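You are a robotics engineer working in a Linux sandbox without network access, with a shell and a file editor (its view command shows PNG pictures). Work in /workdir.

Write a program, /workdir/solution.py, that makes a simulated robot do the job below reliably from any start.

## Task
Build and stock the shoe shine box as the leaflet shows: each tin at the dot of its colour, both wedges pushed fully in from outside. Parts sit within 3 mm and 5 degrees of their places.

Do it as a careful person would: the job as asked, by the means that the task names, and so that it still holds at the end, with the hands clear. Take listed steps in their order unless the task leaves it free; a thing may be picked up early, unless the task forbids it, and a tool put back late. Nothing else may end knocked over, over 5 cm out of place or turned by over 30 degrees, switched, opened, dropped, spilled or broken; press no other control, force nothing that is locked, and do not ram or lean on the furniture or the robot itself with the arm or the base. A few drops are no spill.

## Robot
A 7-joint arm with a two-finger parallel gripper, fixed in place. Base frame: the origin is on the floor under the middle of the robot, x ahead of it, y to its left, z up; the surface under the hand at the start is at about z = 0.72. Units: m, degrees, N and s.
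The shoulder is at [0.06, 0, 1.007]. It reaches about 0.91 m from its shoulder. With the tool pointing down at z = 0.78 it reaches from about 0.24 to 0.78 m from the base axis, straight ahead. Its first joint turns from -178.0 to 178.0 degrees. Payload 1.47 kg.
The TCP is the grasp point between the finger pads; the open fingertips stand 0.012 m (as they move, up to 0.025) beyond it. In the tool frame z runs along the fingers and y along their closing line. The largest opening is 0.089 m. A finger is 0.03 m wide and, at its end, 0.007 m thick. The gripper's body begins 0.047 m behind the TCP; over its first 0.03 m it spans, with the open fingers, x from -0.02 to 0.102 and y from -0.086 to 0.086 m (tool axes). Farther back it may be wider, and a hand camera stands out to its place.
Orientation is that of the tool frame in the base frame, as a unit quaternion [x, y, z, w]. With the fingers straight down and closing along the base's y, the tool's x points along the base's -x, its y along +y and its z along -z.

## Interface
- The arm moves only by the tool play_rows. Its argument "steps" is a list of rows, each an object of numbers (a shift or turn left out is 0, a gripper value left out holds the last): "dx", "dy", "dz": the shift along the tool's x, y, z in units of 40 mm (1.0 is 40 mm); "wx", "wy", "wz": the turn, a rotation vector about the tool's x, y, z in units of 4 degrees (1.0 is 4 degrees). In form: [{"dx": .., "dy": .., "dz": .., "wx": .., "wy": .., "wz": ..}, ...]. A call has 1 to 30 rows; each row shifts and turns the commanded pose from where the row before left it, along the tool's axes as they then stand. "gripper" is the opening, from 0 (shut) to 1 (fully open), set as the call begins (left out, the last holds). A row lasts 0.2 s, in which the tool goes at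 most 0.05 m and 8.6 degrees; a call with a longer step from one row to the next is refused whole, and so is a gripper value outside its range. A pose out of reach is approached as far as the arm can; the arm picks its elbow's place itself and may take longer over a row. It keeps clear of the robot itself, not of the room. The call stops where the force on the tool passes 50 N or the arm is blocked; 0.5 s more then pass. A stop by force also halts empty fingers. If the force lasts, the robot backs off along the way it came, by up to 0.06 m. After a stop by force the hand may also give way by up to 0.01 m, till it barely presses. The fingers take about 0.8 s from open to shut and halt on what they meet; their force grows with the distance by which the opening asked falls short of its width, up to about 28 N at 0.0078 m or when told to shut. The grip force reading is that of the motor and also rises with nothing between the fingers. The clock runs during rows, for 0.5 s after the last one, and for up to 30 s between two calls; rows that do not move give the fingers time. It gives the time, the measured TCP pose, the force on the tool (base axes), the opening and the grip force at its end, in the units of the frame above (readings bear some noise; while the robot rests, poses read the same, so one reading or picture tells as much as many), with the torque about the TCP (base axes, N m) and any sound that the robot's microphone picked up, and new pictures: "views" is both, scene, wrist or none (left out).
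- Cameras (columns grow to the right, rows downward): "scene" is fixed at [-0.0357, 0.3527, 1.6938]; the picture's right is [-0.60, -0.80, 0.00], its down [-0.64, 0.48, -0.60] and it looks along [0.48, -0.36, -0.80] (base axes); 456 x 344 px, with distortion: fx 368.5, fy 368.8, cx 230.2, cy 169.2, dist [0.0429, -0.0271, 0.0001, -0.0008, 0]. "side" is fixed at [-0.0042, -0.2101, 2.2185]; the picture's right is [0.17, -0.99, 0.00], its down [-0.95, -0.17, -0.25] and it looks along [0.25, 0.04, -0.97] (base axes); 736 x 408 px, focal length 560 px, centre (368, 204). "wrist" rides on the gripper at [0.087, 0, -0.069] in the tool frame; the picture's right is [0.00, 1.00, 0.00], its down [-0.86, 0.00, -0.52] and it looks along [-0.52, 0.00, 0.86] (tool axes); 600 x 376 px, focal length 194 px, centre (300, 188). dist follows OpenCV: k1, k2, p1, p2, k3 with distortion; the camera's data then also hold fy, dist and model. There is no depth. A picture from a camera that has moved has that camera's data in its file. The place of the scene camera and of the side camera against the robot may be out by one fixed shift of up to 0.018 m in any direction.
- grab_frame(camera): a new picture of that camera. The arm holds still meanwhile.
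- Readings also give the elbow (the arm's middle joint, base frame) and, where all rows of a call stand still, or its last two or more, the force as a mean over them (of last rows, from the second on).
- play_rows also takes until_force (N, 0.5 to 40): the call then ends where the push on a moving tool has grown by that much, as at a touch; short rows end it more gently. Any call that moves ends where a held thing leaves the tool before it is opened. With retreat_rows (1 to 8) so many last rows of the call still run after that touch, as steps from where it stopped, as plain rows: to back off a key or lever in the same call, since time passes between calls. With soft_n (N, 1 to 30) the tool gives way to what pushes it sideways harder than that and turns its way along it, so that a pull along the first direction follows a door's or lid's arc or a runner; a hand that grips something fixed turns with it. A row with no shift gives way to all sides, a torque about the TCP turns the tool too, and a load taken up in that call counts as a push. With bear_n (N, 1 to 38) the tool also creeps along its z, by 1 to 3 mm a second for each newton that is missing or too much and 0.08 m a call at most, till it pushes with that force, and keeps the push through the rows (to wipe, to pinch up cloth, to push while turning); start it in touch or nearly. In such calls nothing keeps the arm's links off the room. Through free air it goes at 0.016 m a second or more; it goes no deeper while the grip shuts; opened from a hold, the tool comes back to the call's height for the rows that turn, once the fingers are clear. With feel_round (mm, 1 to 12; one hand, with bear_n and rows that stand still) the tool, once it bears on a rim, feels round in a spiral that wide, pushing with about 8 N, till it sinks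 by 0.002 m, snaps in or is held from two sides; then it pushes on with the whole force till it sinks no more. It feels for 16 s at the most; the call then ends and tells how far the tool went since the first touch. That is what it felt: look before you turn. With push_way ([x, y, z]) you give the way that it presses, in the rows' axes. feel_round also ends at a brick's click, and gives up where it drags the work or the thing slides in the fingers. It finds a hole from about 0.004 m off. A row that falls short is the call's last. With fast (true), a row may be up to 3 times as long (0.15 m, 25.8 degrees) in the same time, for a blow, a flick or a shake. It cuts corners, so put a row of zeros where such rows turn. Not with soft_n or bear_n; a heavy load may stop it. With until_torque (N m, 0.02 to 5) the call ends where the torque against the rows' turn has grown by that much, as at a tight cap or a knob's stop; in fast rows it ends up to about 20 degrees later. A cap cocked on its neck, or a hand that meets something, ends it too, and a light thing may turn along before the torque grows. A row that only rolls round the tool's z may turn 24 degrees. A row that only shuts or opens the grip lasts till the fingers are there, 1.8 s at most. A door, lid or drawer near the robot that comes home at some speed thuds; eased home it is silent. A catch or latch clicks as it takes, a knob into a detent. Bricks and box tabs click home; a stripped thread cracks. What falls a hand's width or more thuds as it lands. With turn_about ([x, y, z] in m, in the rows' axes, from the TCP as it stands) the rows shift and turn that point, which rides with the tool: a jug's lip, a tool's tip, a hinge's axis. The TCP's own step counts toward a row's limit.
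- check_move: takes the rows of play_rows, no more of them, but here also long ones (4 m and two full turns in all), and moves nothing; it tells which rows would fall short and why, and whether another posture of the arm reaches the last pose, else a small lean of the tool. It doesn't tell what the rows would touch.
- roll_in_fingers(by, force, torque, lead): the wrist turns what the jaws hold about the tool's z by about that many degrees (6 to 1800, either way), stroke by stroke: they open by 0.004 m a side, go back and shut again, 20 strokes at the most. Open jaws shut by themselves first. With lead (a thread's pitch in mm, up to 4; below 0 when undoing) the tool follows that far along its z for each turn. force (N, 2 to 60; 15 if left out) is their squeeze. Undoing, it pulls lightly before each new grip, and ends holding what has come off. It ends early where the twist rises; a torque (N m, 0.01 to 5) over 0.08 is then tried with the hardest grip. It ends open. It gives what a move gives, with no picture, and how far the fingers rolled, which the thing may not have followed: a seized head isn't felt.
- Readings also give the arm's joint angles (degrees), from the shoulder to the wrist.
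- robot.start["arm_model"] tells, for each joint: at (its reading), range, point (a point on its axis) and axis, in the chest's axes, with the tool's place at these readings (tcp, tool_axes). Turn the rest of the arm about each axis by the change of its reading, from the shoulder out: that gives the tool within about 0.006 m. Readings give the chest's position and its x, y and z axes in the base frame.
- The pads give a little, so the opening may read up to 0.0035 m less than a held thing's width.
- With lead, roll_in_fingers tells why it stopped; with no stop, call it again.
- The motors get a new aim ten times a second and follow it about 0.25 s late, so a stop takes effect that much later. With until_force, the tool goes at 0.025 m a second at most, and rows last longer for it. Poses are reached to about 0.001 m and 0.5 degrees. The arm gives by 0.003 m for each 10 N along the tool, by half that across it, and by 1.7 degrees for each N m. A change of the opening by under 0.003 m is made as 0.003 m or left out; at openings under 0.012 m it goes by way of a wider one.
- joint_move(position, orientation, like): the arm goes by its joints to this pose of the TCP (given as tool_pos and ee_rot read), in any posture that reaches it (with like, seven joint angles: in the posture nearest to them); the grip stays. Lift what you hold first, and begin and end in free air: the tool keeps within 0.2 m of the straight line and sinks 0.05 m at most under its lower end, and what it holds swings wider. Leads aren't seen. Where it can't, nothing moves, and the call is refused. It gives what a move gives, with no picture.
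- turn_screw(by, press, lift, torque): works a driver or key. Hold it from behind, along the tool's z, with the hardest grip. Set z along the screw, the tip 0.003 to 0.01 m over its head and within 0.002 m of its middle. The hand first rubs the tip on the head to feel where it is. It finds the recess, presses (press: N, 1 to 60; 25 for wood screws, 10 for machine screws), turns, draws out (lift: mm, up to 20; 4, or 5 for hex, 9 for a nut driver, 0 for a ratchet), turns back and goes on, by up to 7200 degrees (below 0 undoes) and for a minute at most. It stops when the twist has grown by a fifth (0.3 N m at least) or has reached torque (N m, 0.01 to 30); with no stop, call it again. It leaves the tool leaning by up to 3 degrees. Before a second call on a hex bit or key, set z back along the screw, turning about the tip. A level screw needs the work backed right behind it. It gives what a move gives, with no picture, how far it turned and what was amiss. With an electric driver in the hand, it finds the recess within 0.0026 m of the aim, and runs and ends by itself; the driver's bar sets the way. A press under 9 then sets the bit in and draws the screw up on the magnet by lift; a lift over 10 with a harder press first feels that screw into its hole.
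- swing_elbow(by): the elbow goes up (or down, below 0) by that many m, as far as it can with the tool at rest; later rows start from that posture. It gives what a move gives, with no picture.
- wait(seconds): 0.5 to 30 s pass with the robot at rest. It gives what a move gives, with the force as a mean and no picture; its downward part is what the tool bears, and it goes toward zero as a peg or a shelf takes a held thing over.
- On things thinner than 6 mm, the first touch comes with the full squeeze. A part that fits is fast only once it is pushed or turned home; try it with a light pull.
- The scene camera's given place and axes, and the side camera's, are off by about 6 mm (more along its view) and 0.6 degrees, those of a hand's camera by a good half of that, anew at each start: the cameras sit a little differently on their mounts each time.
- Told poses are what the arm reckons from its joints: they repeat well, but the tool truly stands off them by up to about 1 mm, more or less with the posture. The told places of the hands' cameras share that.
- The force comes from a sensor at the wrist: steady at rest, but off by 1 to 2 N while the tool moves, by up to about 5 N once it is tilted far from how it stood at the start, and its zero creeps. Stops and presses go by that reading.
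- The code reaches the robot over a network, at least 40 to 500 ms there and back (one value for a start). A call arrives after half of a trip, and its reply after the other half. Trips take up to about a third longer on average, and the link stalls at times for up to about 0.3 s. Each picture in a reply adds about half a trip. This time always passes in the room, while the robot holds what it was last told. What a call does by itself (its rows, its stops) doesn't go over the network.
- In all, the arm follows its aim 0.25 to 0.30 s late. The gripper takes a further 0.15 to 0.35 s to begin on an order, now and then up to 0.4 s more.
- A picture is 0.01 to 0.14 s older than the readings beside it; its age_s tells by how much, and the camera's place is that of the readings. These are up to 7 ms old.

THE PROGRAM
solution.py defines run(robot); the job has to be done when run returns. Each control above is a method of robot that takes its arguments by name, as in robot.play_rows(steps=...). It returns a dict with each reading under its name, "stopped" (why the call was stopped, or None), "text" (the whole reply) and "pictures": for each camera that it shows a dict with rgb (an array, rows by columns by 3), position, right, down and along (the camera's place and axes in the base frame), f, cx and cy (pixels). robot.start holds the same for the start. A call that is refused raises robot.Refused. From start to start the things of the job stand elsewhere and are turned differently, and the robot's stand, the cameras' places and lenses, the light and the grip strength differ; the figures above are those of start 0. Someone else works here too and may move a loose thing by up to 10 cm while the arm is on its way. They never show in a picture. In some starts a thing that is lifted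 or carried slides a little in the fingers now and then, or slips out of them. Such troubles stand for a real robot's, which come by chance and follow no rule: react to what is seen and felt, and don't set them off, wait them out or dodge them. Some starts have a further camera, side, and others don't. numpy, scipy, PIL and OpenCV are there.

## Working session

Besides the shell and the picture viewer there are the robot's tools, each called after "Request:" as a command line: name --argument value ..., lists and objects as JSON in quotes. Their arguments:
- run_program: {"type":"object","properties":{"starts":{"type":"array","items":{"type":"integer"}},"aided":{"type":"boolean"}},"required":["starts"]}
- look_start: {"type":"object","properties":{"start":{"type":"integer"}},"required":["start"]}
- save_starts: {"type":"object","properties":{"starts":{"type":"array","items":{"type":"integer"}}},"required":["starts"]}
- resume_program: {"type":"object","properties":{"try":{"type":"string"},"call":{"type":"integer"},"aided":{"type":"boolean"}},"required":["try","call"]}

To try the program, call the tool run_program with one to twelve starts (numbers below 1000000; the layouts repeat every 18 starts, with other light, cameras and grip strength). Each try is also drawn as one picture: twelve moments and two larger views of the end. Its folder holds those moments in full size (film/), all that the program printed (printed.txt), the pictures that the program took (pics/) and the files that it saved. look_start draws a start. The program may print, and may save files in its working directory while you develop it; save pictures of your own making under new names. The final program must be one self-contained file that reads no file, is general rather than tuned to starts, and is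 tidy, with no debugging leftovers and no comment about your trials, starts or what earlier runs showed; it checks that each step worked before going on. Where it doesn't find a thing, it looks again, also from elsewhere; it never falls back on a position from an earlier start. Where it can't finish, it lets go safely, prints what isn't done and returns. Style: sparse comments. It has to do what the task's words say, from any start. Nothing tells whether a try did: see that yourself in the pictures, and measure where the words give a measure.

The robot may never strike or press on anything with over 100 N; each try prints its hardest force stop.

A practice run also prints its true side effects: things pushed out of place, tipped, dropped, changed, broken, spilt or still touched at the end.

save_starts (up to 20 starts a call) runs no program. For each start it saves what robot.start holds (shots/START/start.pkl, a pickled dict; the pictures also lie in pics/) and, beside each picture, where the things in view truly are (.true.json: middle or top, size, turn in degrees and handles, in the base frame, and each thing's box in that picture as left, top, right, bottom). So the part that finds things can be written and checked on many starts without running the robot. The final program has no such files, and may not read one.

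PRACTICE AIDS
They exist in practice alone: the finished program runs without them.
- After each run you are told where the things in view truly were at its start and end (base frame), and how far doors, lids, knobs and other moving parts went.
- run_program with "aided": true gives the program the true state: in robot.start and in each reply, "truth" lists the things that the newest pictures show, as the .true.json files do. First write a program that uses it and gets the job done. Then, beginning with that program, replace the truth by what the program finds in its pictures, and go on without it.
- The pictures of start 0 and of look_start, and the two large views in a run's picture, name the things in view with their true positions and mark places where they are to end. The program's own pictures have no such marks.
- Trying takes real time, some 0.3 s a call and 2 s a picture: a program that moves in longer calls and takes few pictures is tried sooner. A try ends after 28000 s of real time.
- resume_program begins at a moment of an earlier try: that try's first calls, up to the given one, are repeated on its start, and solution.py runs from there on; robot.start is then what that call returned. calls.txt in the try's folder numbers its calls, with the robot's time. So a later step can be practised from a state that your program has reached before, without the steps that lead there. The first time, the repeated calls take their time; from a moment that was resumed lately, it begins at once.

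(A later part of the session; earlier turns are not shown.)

View /workdir/v/side0.png

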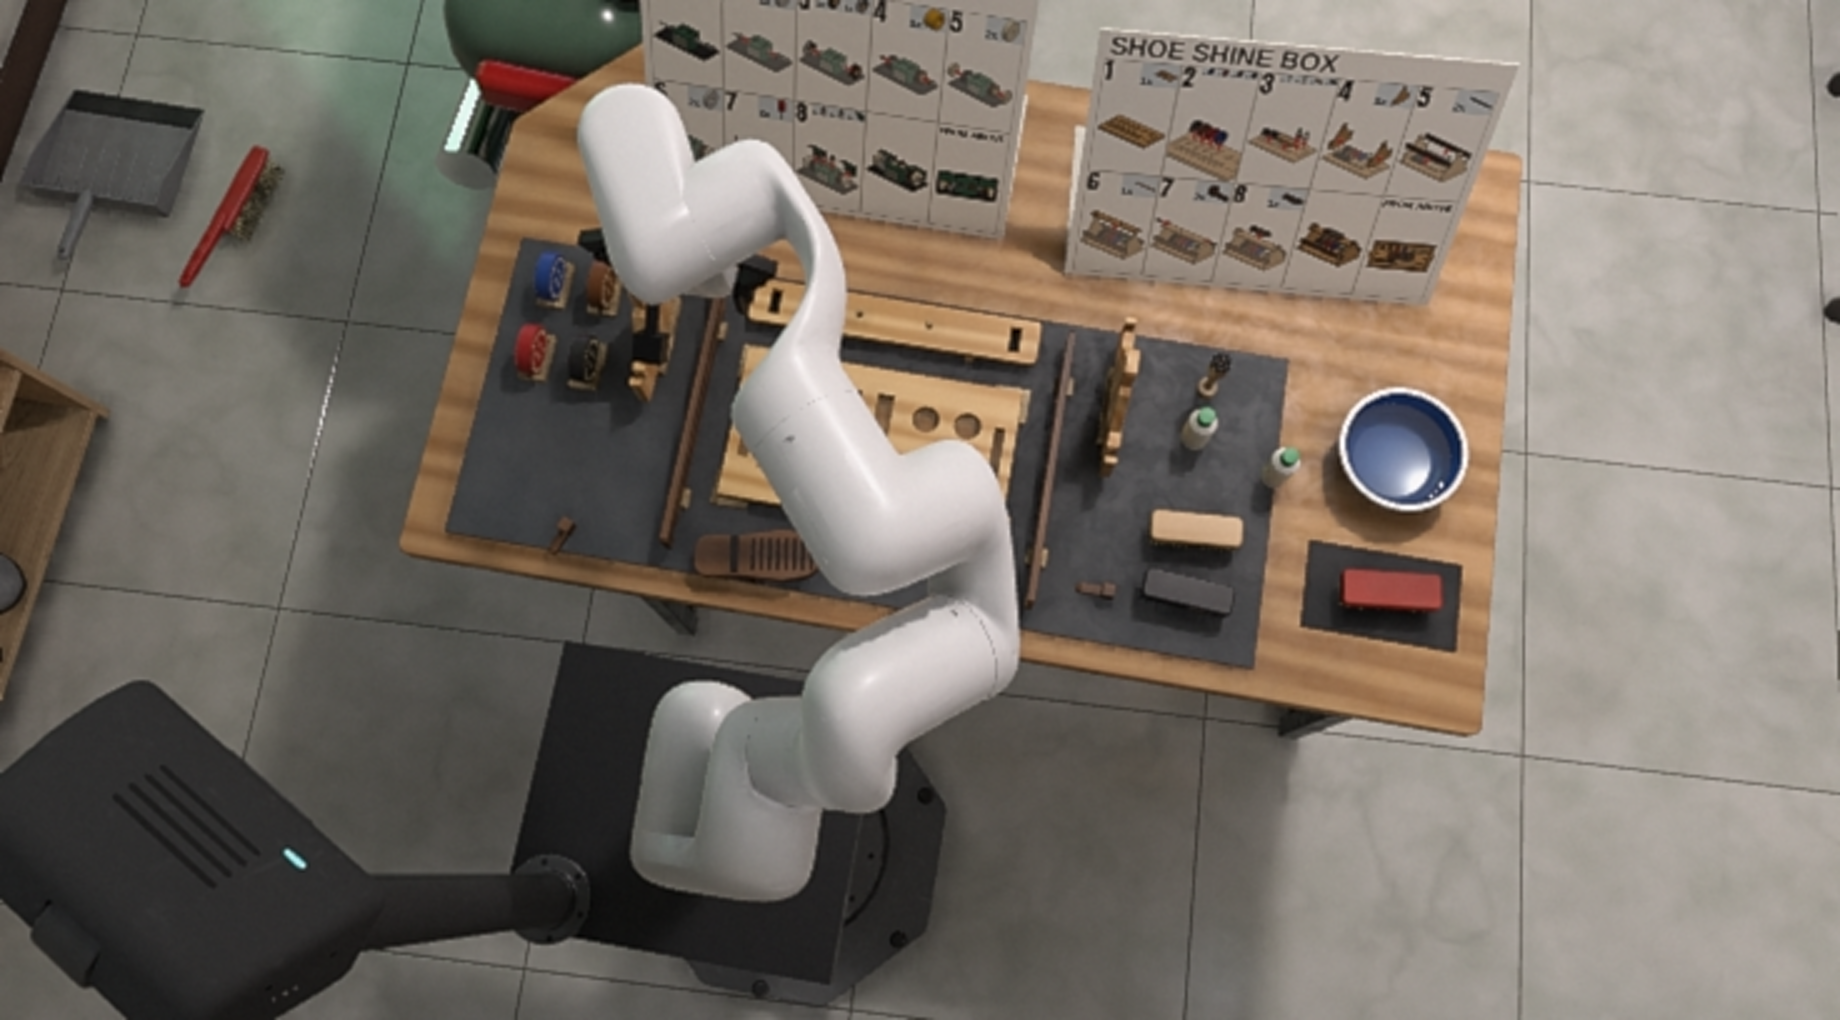

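View /workdir/v/wrist0.png

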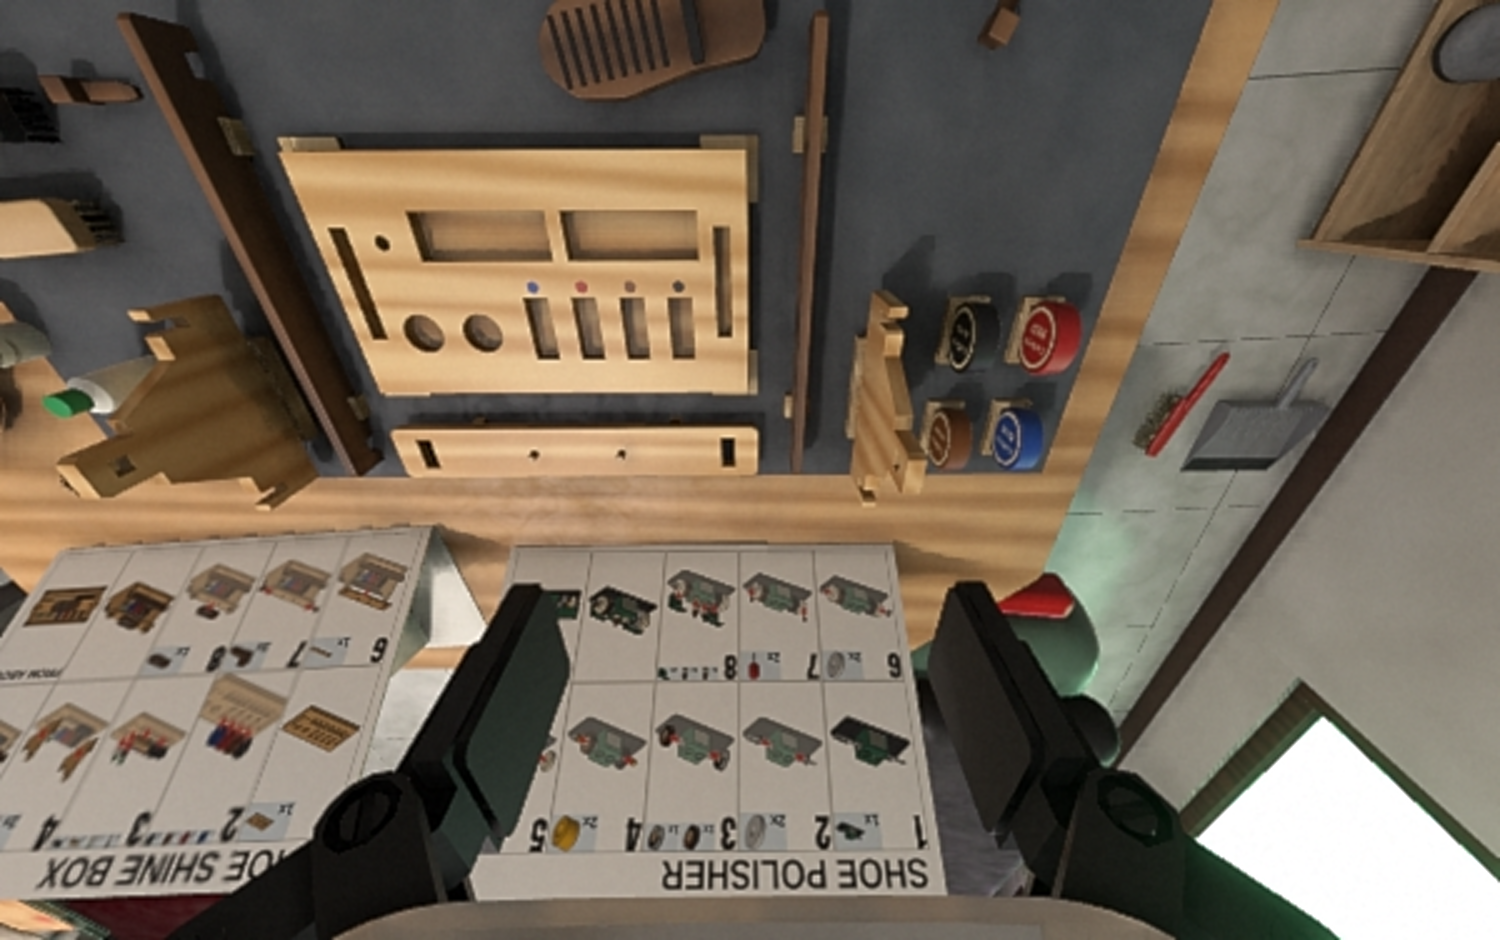

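```bash
cd /workdir; python3 - <<'E'
import json,glob,pickle,cv2,numpy as np
for s in range(18):
    seen={}
    for f in glob.glob(f'/workdir/shots/{s}/pics/*.true.json'):
        for t in json.load(open(f))['things']:
            seen[(t['name'],tuple(t['centre']))]=t
    d=pickle.load(open(f'shots/{s}/start.pkl','rb'))
    bar=[t for t in seen.values() if t['name']=='pine top bar'][0]
    a=np.radians(bar['yaw']+90)
    sl=[t['centre'] for t in seen.values() if t['name']=='dark side slat']
    o=np.mean(sl,0)[:2]
    R=np.array([[np.cos(a),np.sin(a)],[-np.sin(a),np.cos(a)]])
    print('start',s,len(seen),'origin',o.round(3),'yaw',np.degrees(a),'tool',d['tool_pos'],d['ee_rot'],list(d['pictures']), d['chest position'])
    for k,t in sorted(seen.items()):
        p=R@(np.array(t['centre'][:2])-o)
        print('   %-22s'%t['name'],p.round(3),t['centre'][2],(t['yaw']-np.degrees(a)+180)%360-180,t['tilt'])
ims=[cv2.imread(f'shots/{s}/pics/000_side.png') for s in range(18)]
for k in range(3):
    sub=[cv2.resize(i,(736,408)) for i in ims[k*6:k*6+6]]
    cv2.imwrite(f'v/sides{k}.png',np.vstack([np.hstack(sub[i:i+2]) for i in (0,2,4)]))
E
```

```text
start 0 16 origin [ 0.44 -0.07] yaw 0.0 tool [0.455, 0.0861, 1.0718] [0.001, 1.0, 0.001, 0.0] ['scene', 'wrist', 'side'] [-0.0001, -0.0, 1.0071]
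   beige buffing brush    [-0.045 -0.365] 0.746 -86.0 0
   black buffing brush    [-0.115 -0.365] 0.746 -94.0 0
   black polish tin       [0.035 0.335] 0.757 179.0 90
   blue polish tin        [0.125 0.395] 0.757 179.0 90
   brown polish tin       [0.125 0.335] 0.757 179.0 90
   dark side slat         [ 0.  -0.2] 0.748 0.0 0
   dark side slat         [0.  0.2] 0.748 0.0 0
   dark wedge             [-0.166  0.318] 0.739 -21.0 0
   dark wedge             [-0.125 -0.268] 0.739 -90.0 0
   pine end panel         [ 0.085 -0.26 ] 0.807 -90.0 0
   pine end panel         [0.085 0.26 ] 0.807 -90.0 0
   pine top bar           [0.142 0.   ] 0.748 -90.0 0
   red polish tin         [0.035 0.395] 0.757 179.0 90
   round polish dauber    [ 0.125 -0.36 ] 0.777 -90.0 0
   white cream bottle     [ 0.039 -0.447] 0.768 143.0 0
   white cream bottle     [ 0.068 -0.354] 0.768 59.0 0
start 1 16 origin [0.396 0.298] yaw 45.0 tool [0.2111, 0.3984, 1.0187] [0.0, 1.0, 0.0, 0.0] ['scene', 'wrist', 'side'] [-0.0, 0.0001, 1.0069]
   beige buffing brush    [-0.123 -0.463] 0.745 -128.0 9
   black buffing brush    [-0.127 -0.337] 0.746 111.0 0
   black polish tin       [0.035 0.334] 0.757 -165.0 90
   blue polish tin        [0.125 0.395] 0.757 -165.0 90
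   brown polish tin       [0.124 0.334] 0.757 -165.0 90
   dark side slat         [-0.   0.2] 0.748 0.0 0
   dark side slat         [ 0.  -0.2] 0.748 0.0 0
   dark wedge             [-0.173  0.239] 0.739 -44.0 0
   dark wedge             [-0.124 -0.107] 0.739 -95.0 0
   pine end panel         [0.085 0.26 ] 0.807 -90.0 0
   pine end panel         [ 0.085 -0.261] 0.807 -90.0 0
   pine top bar           [0.142 0.   ] 0.748 -90.0 0
   red polish tin         [0.035 0.395] 0.757 -165.0 90
   round polish dauber    [ 0.125 -0.361] 0.777 -90.0 0
   white cream bottle     [ 0.14  -0.305] 0.768 145.0 0
   white cream bottle     [ 0.049 -0.486] 0.734 132.0 90
start 2 16 origin [0.326 0.368] yaw 45.0 tool [0.137, 0.4303, 1.0257] [-0.001, 1.0, 0.0, -0.001] ['scene', 'wrist', 'side'] [0.0001, 0.0002, 1.007]
   beige buffing brush    [-0.012 -0.424] 0.746 -164.0 0
   black buffing brush    [-0.115 -0.365] 0.746 -94.0 0
   black polish tin       [0.035 0.335] 0.757 -171.0 90
   blue polish tin        [0.124 0.395] 0.757 -171.0 90
   brown polish tin       [0.125 0.335] 0.757 -171.0 90
   dark side slat         [-0.   0.2] 0.748 0.0 0
   dark side slat         [ 0.  -0.2] 0.748 0.0 0
   dark wedge             [-0.192  0.146] 0.73 97.0 0
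   dark wedge             [-0.101 -0.245] 0.739 -164.0 0
   pine end panel         [0.085 0.261] 0.807 -90.0 0
   pine end panel         [ 0.085 -0.26 ] 0.807 -90.0 0
   pine top bar           [0.141 0.001] 0.748 -90.0 0
   red polish tin         [0.035 0.396] 0.757 -171.0 90
   round polish dauber    [ 0.125 -0.359] 0.777 -90.0 0
   white cream bottle     [ 0.084 -0.416] 0.768 81.0 0
   white cream bottle     [ 0.177 -0.494] 0.735 -175.0 90
start 3 16 origin [0.432 0.262] yaw 45.0 tool [0.3982, 0.3557, 1.0603] [0.0, 1.0, 0.0, 0.0] ['scene', 'wrist', 'side'] [-0.0001, 0.0001, 1.007]
   beige buffing brush    [ 0.01 -0.4 ] 0.746 -23.0 0
   black buffing brush    [-0.125 -0.42 ] 0.746 -139.0 0
   black polish tin       [0.035 0.335] 0.757 -166.0 90
   blue polish tin        [0.124 0.395] 0.757 -166.0 90
   brown polish tin       [0.125 0.335] 0.757 -166.0 90
   dark side slat         [-0.   0.2] 0.748 0.0 0
   dark side slat         [-0.  -0.2] 0.748 0.0 0
   dark wedge             [-0.177  0.257] 0.739 44.0 0
   dark wedge             [-0.133 -0.094] 0.739 2.0 0
   pine end panel         [0.086 0.26 ] 0.807 -90.0 0
   pine end panel         [ 0.085 -0.26 ] 0.807 -90.0 0
   pine top bar           [ 0.142 -0.   ] 0.748 -90.0 0
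   red polish tin         [0.035 0.395] 0.757 -166.0 90
   round polish dauber    [ 0.124 -0.36 ] 0.777 -90.0 0
   white cream bottle     [-0.116 -0.254] 0.768 17.0 0
   white cream bottle     [-0.057 -0.259] 0.768 -13.0 0
start 4 16 origin [0.396 0.368] yaw 45.0 tool [0.4569, 0.0726, 1.0451] [0.0, 1.0, 0.0, 0.0] ['scene', 'wrist', 'side'] [0.0, -0.0, 1.0068]
   beige buffing brush    [ 0.03  -0.441] 0.746 129.0 0
   black buffing brush    [-0.13  -0.368] 0.746 -157.0 0
   black polish tin       [0.035 0.334] 0.757 -174.0 90
   blue polish tin        [0.125 0.395] 0.757 -174.0 90
   brown polish tin       [0.125 0.335] 0.757 -174.0 90
   dark side slat         [-0.   0.2] 0.748 0.0 0
   dark side slat         [ 0.  -0.2] 0.748 0.0 0
   dark wedge             [-0.095  0.305] 0.739 19.0 0
   dark wedge             [-0.026 -0.263] 0.739 66.0 0
   pine end panel         [0.086 0.26 ] 0.807 -90.0 0
   pine end panel         [ 0.086 -0.26 ] 0.807 -90.0 0
   pine top bar           [0.142 0.   ] 0.748 -90.0 0
   red polish tin         [0.035 0.395] 0.757 -174.0 90
   round polish dauber    [ 0.126 -0.36 ] 0.777 -90.0 0
   white cream bottle     [ 0.004 -0.351] 0.768 -82.0 0
   white cream bottle     [ 0.115 -0.306] 0.768 -91.0 0
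start 5 16 origin [ 0.44 -0.17] yaw 0.0 tool [0.4515, -0.102, 1.0657] [0.0, 1.0, 0.0, 0.0] ['scene', 'wrist', 'side'] [0.0, 0.0001, 1.0071]
   beige buffing brush    [-0.063 -0.333] 0.746 97.0 0
   black buffing brush    [ 0.034 -0.352] 0.746 110.0 0
   black polish tin       [0.035 0.335] 0.757 -167.0 90
   blue polish tin        [0.125 0.395] 0.757 -167.0 90
   brown polish tin       [0.125 0.335] 0.757 -167.0 90
   dark side slat         [ 0.  -0.2] 0.748 0.0 0
   dark side slat         [0.  0.2] 0.748 0.0 0
   dark wedge             [-0.171  0.299] 0.739 66.0 0
   dark wedge             [-0.121 -0.284] 0.739 -77.0 0
   pine end panel         [ 0.085 -0.26 ] 0.807 -90.0 0
   pine end panel         [0.085 0.26 ] 0.807 -90.0 0
   pine top bar           [ 0.142 -0.   ] 0.748 -90.0 0
   red polish tin         [0.035 0.395] 0.757 -167.0 90
   round polish dauber    [ 0.125 -0.36 ] 0.777 -90.0 0
   white cream bottle     [-0.126 -0.12 ] 0.768 -148.0 0
   white cream bottle     [-0.079 -0.501] 0.753 -66.0 56
start 6 16 origin [0.466 0.298] yaw 45.0 tool [0.4111, 0.1656, 1.0002] [0.0, 1.0, 0.0, 0.0] ['scene', 'wrist', 'side'] [-0.0, -0.0002, 1.007]
   beige buffing brush    [-0.045 -0.366] 0.746 -86.0 0
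   black buffing brush    [-0.128 -0.42 ] 0.746 135.0 0
   black polish tin       [0.035 0.335] 0.757 -174.0 90
   blue polish tin        [0.125 0.395] 0.757 -174.0 90
   brown polish tin       [0.124 0.334] 0.757 -174.0 90
   dark side slat         [-0.   0.2] 0.748 0.0 0
   dark side slat         [-0.  -0.2] 0.748 0.0 0
   dark wedge             [-0.113  0.129] 0.739 -89.0 0
   dark wedge             [ 0.08  -0.317] 0.739 -152.0 0
   pine end panel         [0.085 0.26 ] 0.807 -90.0 0
   pine end panel         [ 0.086 -0.26 ] 0.807 -90.0 0
   pine top bar           [0.142 0.   ] 0.748 -90.0 0
   red polish tin         [0.035 0.395] 0.757 -174.0 90
   round polish dauber    [ 0.125 -0.361] 0.777 -90.0 0
   white cream bottle     [-0.13  -0.329] 0.768 -12.0 0
   white cream bottle     [ 0.038 -0.445] 0.768 -66.0 0
start 7 16 origin [0.432 0.404] yaw 45.0 tool [0.2561, 0.3444, 1.0692] [-0.001, 1.0, 0.0, -0.002] ['scene', 'wrist', 'side'] [-0.0001, 0.0, 1.0071]
   beige buffing brush    [ 0.025 -0.315] 0.746 -167.0 0
   black buffing brush    [-0.126 -0.453] 0.746 -100.0 7
   black polish tin       [0.035 0.335] 0.757 -173.0 90
   blue polish tin        [0.124 0.395] 0.757 -173.0 90
   brown polish tin       [0.124 0.334] 0.757 -173.0 90
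   dark side slat         [-0.   0.2] 0.748 0.0 0
   dark side slat         [-0.  -0.2] 0.748 0.0 0
   dark wedge             [-0.093  0.241] 0.739 165.0 0
   dark wedge             [-0.125 -0.066] 0.739 -91.0 0
   pine end panel         [0.084 0.26 ] 0.807 -90.0 0
   pine end panel         [ 0.085 -0.26 ] 0.807 -90.0 0
   pine top bar           [ 0.142 -0.   ] 0.748 -90.0 0
   red polish tin         [0.034 0.395] 0.757 -173.0 90
   round polish dauber    [ 0.124 -0.36 ] 0.777 -90.0 0
   white cream bottle     [-0.099 -0.326] 0.768 -92.0 0
   white cream bottle     [ 0.059 -0.427] 0.768 -136.0 0
start 8 16 origin [0.432 0.262] yaw 45.0 tool [0.3906, 0.0315, 1.065] [0.001, 1.0, 0.0, 0.0] ['scene', 'wrist', 'side'] [0.0, -0.0, 1.007]
   beige buffing brush    [-0.035 -0.428] 0.746 -77.0 0
   black buffing brush    [-0.115 -0.365] 0.746 -94.0 0
   black polish tin       [0.035 0.335] 0.757 -173.0 90
   blue polish tin        [0.124 0.395] 0.757 -173.0 90
   brown polish tin       [0.125 0.335] 0.757 -173.0 90
   dark side slat         [-0.   0.2] 0.748 0.0 0
   dark side slat         [-0.  -0.2] 0.748 0.0 0
   dark wedge             [-0.176  0.242] 0.739 -6.0 0
   dark wedge             [-0.118 -0.158] 0.739 -75.0 0
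   pine end panel         [0.086 0.26 ] 0.807 -90.0 0
   pine end panel         [ 0.085 -0.26 ] 0.807 -90.0 0
   pine top bar           [ 0.142 -0.   ] 0.748 -90.0 0
   red polish tin         [0.035 0.395] 0.757 -173.0 90
   round polish dauber    [ 0.124 -0.36 ] 0.777 -90.0 0
   white cream bottle     [-0.069 -0.271] 0.768 -83.0 0
   white cream bottle     [ 0.117 -0.411] 0.768 -166.0 0
start 9 16 origin [0.44 0.03] yaw 0.0 tool [0.4041, 0.2984, 1.05] [0.0, 1.0, -0.001, 0.0] ['scene', 'wrist', 'side'] [-0.0, 0.0, 1.0071]
   beige buffing brush    [-0.02  -0.447] 0.746 144.0 0
   black buffing brush    [-0.062 -0.333] 0.746 -92.0 0
   black polish tin       [0.035 0.335] 0.757 -175.0 90
   blue polish tin        [0.125 0.395] 0.757 -175.0 90
   brown polish tin       [0.125 0.335] 0.757 -175.0 90
   dark side slat         [ 0.  -0.2] 0.748 0.0 0
   dark side slat         [0.  0.2] 0.748 0.0 0
   dark wedge             [-0.185  0.296] 0.733 170.0 90
   dark wedge             [-0.125 -0.268] 0.739 -90.0 0
   pine end panel         [ 0.085 -0.26 ] 0.807 -90.0 0
   pine end panel         [0.085 0.26 ] 0.807 -90.0 0
   pine top bar           [0.142 0.   ] 0.748 -90.0 0
   red polish tin         [0.035 0.395] 0.757 -175.0 90
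   round polish dauber    [ 0.125 -0.36 ] 0.777 -90.0 0
   white cream bottle     [ 0.013 -0.311] 0.768 -103.0 0
   white cream bottle     [ 0.096 -0.44 ] 0.768 123.0 0
start 10 16 origin [0.432 0.332] yaw 45.0 tool [0.3896, 0.0388, 1.0762] [0.0, 1.0, 0.0, 0.0] ['scene', 'wrist', 'side'] [0.0001, 0.0, 1.007]
   beige buffing brush    [ 0.144 -0.49 ] 0.736 -175.0 86
   black buffing brush    [-0.114 -0.441] 0.746 -176.0 0
   black polish tin       [0.035 0.335] 0.757 -168.0 90
   blue polish tin        [0.124 0.395] 0.757 -168.0 90
   brown polish tin       [0.125 0.335] 0.757 -168.0 90
   dark side slat         [-0.   0.2] 0.748 0.0 0
   dark side slat         [-0.  -0.2] 0.748 0.0 0
   dark wedge             [-0.14   0.161] 0.739 -158.0 0
   dark wedge             [-0.068 -0.274] 0.739 -117.0 0
   pine end panel         [0.085 0.26 ] 0.807 -90.0 0
   pine end panel         [ 0.085 -0.26 ] 0.807 -90.0 0
   pine top bar           [ 0.142 -0.   ] 0.748 -90.0 0
   red polish tin         [0.035 0.395] 0.757 -168.0 90
   round polish dauber    [ 0.124 -0.36 ] 0.777 -90.0 0
   white cream bottle     [-0.129 -0.355] 0.768 -61.0 0
   white cream bottle     [ 0.078 -0.342] 0.768 178.0 0
start 11 16 origin [ 0.44 -0.12] yaw 0.0 tool [0.3924, 0.1593, 1.0728] [0.0, 1.0, 0.0, 0.001] ['scene', 'wrist', 'side'] [0.0001, -0.0001, 1.0069]
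   beige buffing brush    [-0.067 -0.368] 0.746 -172.0 0
   black buffing brush    [ 0.022 -0.485] 0.736 3.0 86
   black polish tin       [0.035 0.335] 0.757 -173.0 90
   blue polish tin        [0.125 0.395] 0.757 -173.0 90
   brown polish tin       [0.125 0.335] 0.757 -173.0 90
   dark side slat         [ 0.  -0.2] 0.748 0.0 0
   dark side slat         [0.  0.2] 0.748 0.0 0
   dark wedge             [-0.185  0.278] 0.733 177.0 90
   dark wedge             [-0.041 -0.27 ] 0.739 -57.0 0
   pine end panel         [ 0.085 -0.26 ] 0.807 -90.0 0
   pine end panel         [0.085 0.26 ] 0.807 -90.0 0
   pine top bar           [0.142 0.   ] 0.748 -90.0 0
   red polish tin         [0.035 0.395] 0.757 -173.0 90
   round polish dauber    [ 0.125 -0.36 ] 0.777 -90.0 0
   white cream bottle     [ 0.109 -0.307] 0.768 -41.0 0
   white cream bottle     [ 0.117 -0.436] 0.768 -142.0 0
start 12 16 origin [0.466 0.368] yaw 45.0 tool [0.3101, 0.3268, 0.9998] [-0.001, 1.0, 0.0, 0.0] ['scene', 'wrist', 'side'] [0.0, 0.0, 1.0069]
   beige buffing brush    [-0.134 -0.095] 0.746 103.0 0
   black buffing brush    [ 0.034 -0.366] 0.746 95.0 0
   black polish tin       [0.034 0.335] 0.757 -160.0 90
   blue polish tin        [0.125 0.396] 0.757 -160.0 90
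   brown polish tin       [0.125 0.335] 0.757 -160.0 90
   dark side slat         [-0.   0.2] 0.748 0.0 0
   dark side slat         [ 0.  -0.2] 0.748 0.0 0
   dark wedge             [-0.167  0.308] 0.739 163.0 0
   dark wedge             [-0.106 -0.283] 0.739 28.0 0
   pine end panel         [0.085 0.26 ] 0.807 -90.0 0
   pine end panel         [ 0.085 -0.261] 0.807 -90.0 0
   pine top bar           [ 0.142 -0.   ] 0.748 -90.0 0
   red polish tin         [0.035 0.395] 0.757 -160.0 90
   round polish dauber    [ 0.126 -0.36 ] 0.777 -90.0 0
   white cream bottle     [-0.058 -0.49 ] 0.737 19.0 86
   white cream bottle     [ 0.046 -0.492] 0.735 -21.0 90
start 13 16 origin [ 0.44 -0.02] yaw 0.0 tool [0.4085, 0.05, 1.0761] [0.0, 1.0, -0.002, 0.0] ['scene', 'wrist', 'side'] [0.0003, 0.0001, 1.0069]
   beige buffing brush    [-0.135 -0.442] 0.746 -21.0 0
   black buffing brush    [-0.13  -0.354] 0.746 12.0 0
   black polish tin       [0.035 0.335] 0.757 -169.0 90
   blue polish tin        [0.125 0.395] 0.757 -169.0 90
   brown polish tin       [0.125 0.335] 0.757 -169.0 90
   dark side slat         [ 0.  -0.2] 0.748 0.0 0
   dark side slat         [0.  0.2] 0.748 0.0 0
   dark wedge             [-0.163  0.145] 0.739 24.0 0
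   dark wedge             [-0.062 -0.292] 0.739 158.0 0
   pine end panel         [ 0.085 -0.26 ] 0.807 -90.0 0
   pine end panel         [0.085 0.26 ] 0.807 -90.0 0
   pine top bar           [0.142 0.   ] 0.748 -90.0 0
   red polish tin         [0.035 0.395] 0.757 -169.0 90
   round polish dauber    [ 0.125 -0.36 ] 0.777 -90.0 0
   white cream bottle     [-0.075 -0.236] 0.768 98.0 0
   white cream bottle     [ 0.001 -0.369] 0.768 -158.0 0
start 14 16 origin [0.44 0.03] yaw 0.0 tool [0.309, -0.3442, 0.9876] [0.0, 1.0, 0.0, 0.0] ['scene', 'wrist', 'side'] [-0.0001, 0.0001, 1.0071]
   beige buffing brush    [ 0.008 -0.35 ] 0.746 134.0 0
   black buffing brush    [-0.129 -0.457] 0.746 63.0 10
   black polish tin       [0.035 0.335] 0.757 -174.0 90
   blue polish tin        [0.125 0.395] 0.757 -174.0 90
   brown polish tin       [0.125 0.335] 0.757 -174.0 90
   dark side slat         [ 0.  -0.2] 0.748 0.0 0
   dark side slat         [0.  0.2] 0.748 0.0 0
   dark wedge             [-0.13  -0.124] 0.739 86.0 0
   dark wedge             [-0.128  0.238] 0.739 -169.0 0
   pine end panel         [ 0.085 -0.26 ] 0.807 -90.0 0
   pine end panel         [0.085 0.26 ] 0.807 -90.0 0
   pine top bar           [0.142 0.   ] 0.748 -90.0 0
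   red polish tin         [0.035 0.395] 0.757 -174.0 90
   round polish dauber    [ 0.125 -0.36 ] 0.777 -90.0 0
   white cream bottle     [-0.033 -0.252] 0.768 104.0 0
   white cream bottle     [ 0.134 -0.421] 0.768 -8.0 0
start 15 16 origin [0.466 0.298] yaw 244.0 tool [0.4485, 0.1147, 1.0262] [0.0, 1.0, 0.0, 0.0] ['scene', 'wrist', 'side'] [0.0002, 0.0, 1.0069]
   beige buffing brush    [0.11  0.414] 0.746 -33.0 0
   black buffing brush    [0.228 0.307] 0.746 67.0 0
   black polish tin       [-0.142 -0.306] 0.757 -10.0 90
   blue polish tin        [-0.247 -0.332] 0.757 -10.0 90
   brown polish tin       [-0.227 -0.276] 0.757 -10.0 90
   dark side slat         [-0.065 -0.189] 0.748 161.0 0
   dark side slat         [0.065 0.189] 0.748 161.0 0
   dark wedge             [ 0.028 -0.345] 0.739 56.0 0
   dark wedge             [0.178 0.238] 0.739 -173.0 0
   pine end panel         [-0.165 -0.218] 0.807 71.0 0
   pine end panel         [0.004 0.274] 0.807 71.0 0
   pine top bar           [-0.176  0.045] 0.744 -90.0 5
   red polish tin         [-0.161 -0.362] 0.757 -10.0 90
   round polish dauber    [-0.001  0.382] 0.777 71.0 0
   white cream bottle     [0.212 0.447] 0.737 -1.0 86
   white cream bottle     [-0.004  0.428] 0.768 91.0 0
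start 16 16 origin [0.39 0.08] yaw 176.0 tool [0.4281, 0.1491, 1.0075] [0.0, 1.0, 0.0, 0.0] ['scene', 'wrist', 'side'] [-0.0001, 0.0, 1.0071]
   beige buffing brush    [0.086 0.36 ] 0.746 -71.0 0
   black buffing brush    [0.097 0.498] 0.739 -6.0 78
   black polish tin       [-0.012 -0.337] 0.757 23.0 90
   blue polish tin        [-0.097 -0.403] 0.757 23.0 90
   brown polish tin       [-0.101 -0.343] 0.757 23.0 90
   dark side slat         [-0.014  0.2  ] 0.748 -176.0 0
   dark side slat         [ 0.014 -0.2  ] 0.748 -176.0 0
   dark wedge             [ 0.159 -0.128] 0.739 -15.0 0
   dark wedge             [-0.108  0.295] 0.739 -43.0 0
   pine end panel         [-0.103  0.253] 0.807 94.0 0
   pine end panel         [-0.067 -0.265] 0.807 94.0 0
   pine top bar           [-0.13  -0.019] 0.748 -90.0 0
   red polish tin         [-0.007 -0.396] 0.757 23.0 90
   round polish dauber    [-0.15  0.35] 0.777 94.0 0
   white cream bottle     [-0.048  0.488] 0.735 -26.0 90
   white cream bottle     [-0.182  0.489] 0.734 3.0 90
start 17 16 origin [0.36  0.404] yaw 45.0 tool [0.3948, 0.1474, 1.0615] [0.0, 1.0, 0.0, 0.001] ['scene', 'wrist', 'side'] [-0.0001, -0.0002, 1.007]
   beige buffing brush    [-0.021 -0.428] 0.746 78.0 0
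   black buffing brush    [ 0.142 -0.443] 0.746 88.0 0
   black polish tin       [0.035 0.335] 0.757 -170.0 90
   blue polish tin        [0.124 0.395] 0.757 -170.0 90
   brown polish tin       [0.124 0.334] 0.757 -170.0 90
   dark side slat         [0.  0.2] 0.748 0.0 0
   dark side slat         [ 0.  -0.2] 0.748 0.0 0
   dark wedge             [-0.139  0.309] 0.739 71.0 0
   dark wedge             [-0.057 -0.266] 0.739 111.0 0
   pine end panel         [0.085 0.26 ] 0.807 -90.0 0
   pine end panel         [ 0.085 -0.26 ] 0.807 -90.0 0
   pine top bar           [ 0.142 -0.   ] 0.748 -90.0 0
   red polish tin         [0.035 0.395] 0.757 -170.0 90
   round polish dauber    [ 0.124 -0.36 ] 0.777 -90.0 0
   white cream bottle     [-0.1   -0.318] 0.768 82.0 0
   white cream bottle     [-0.081 -0.468] 0.759 25.0 0
```

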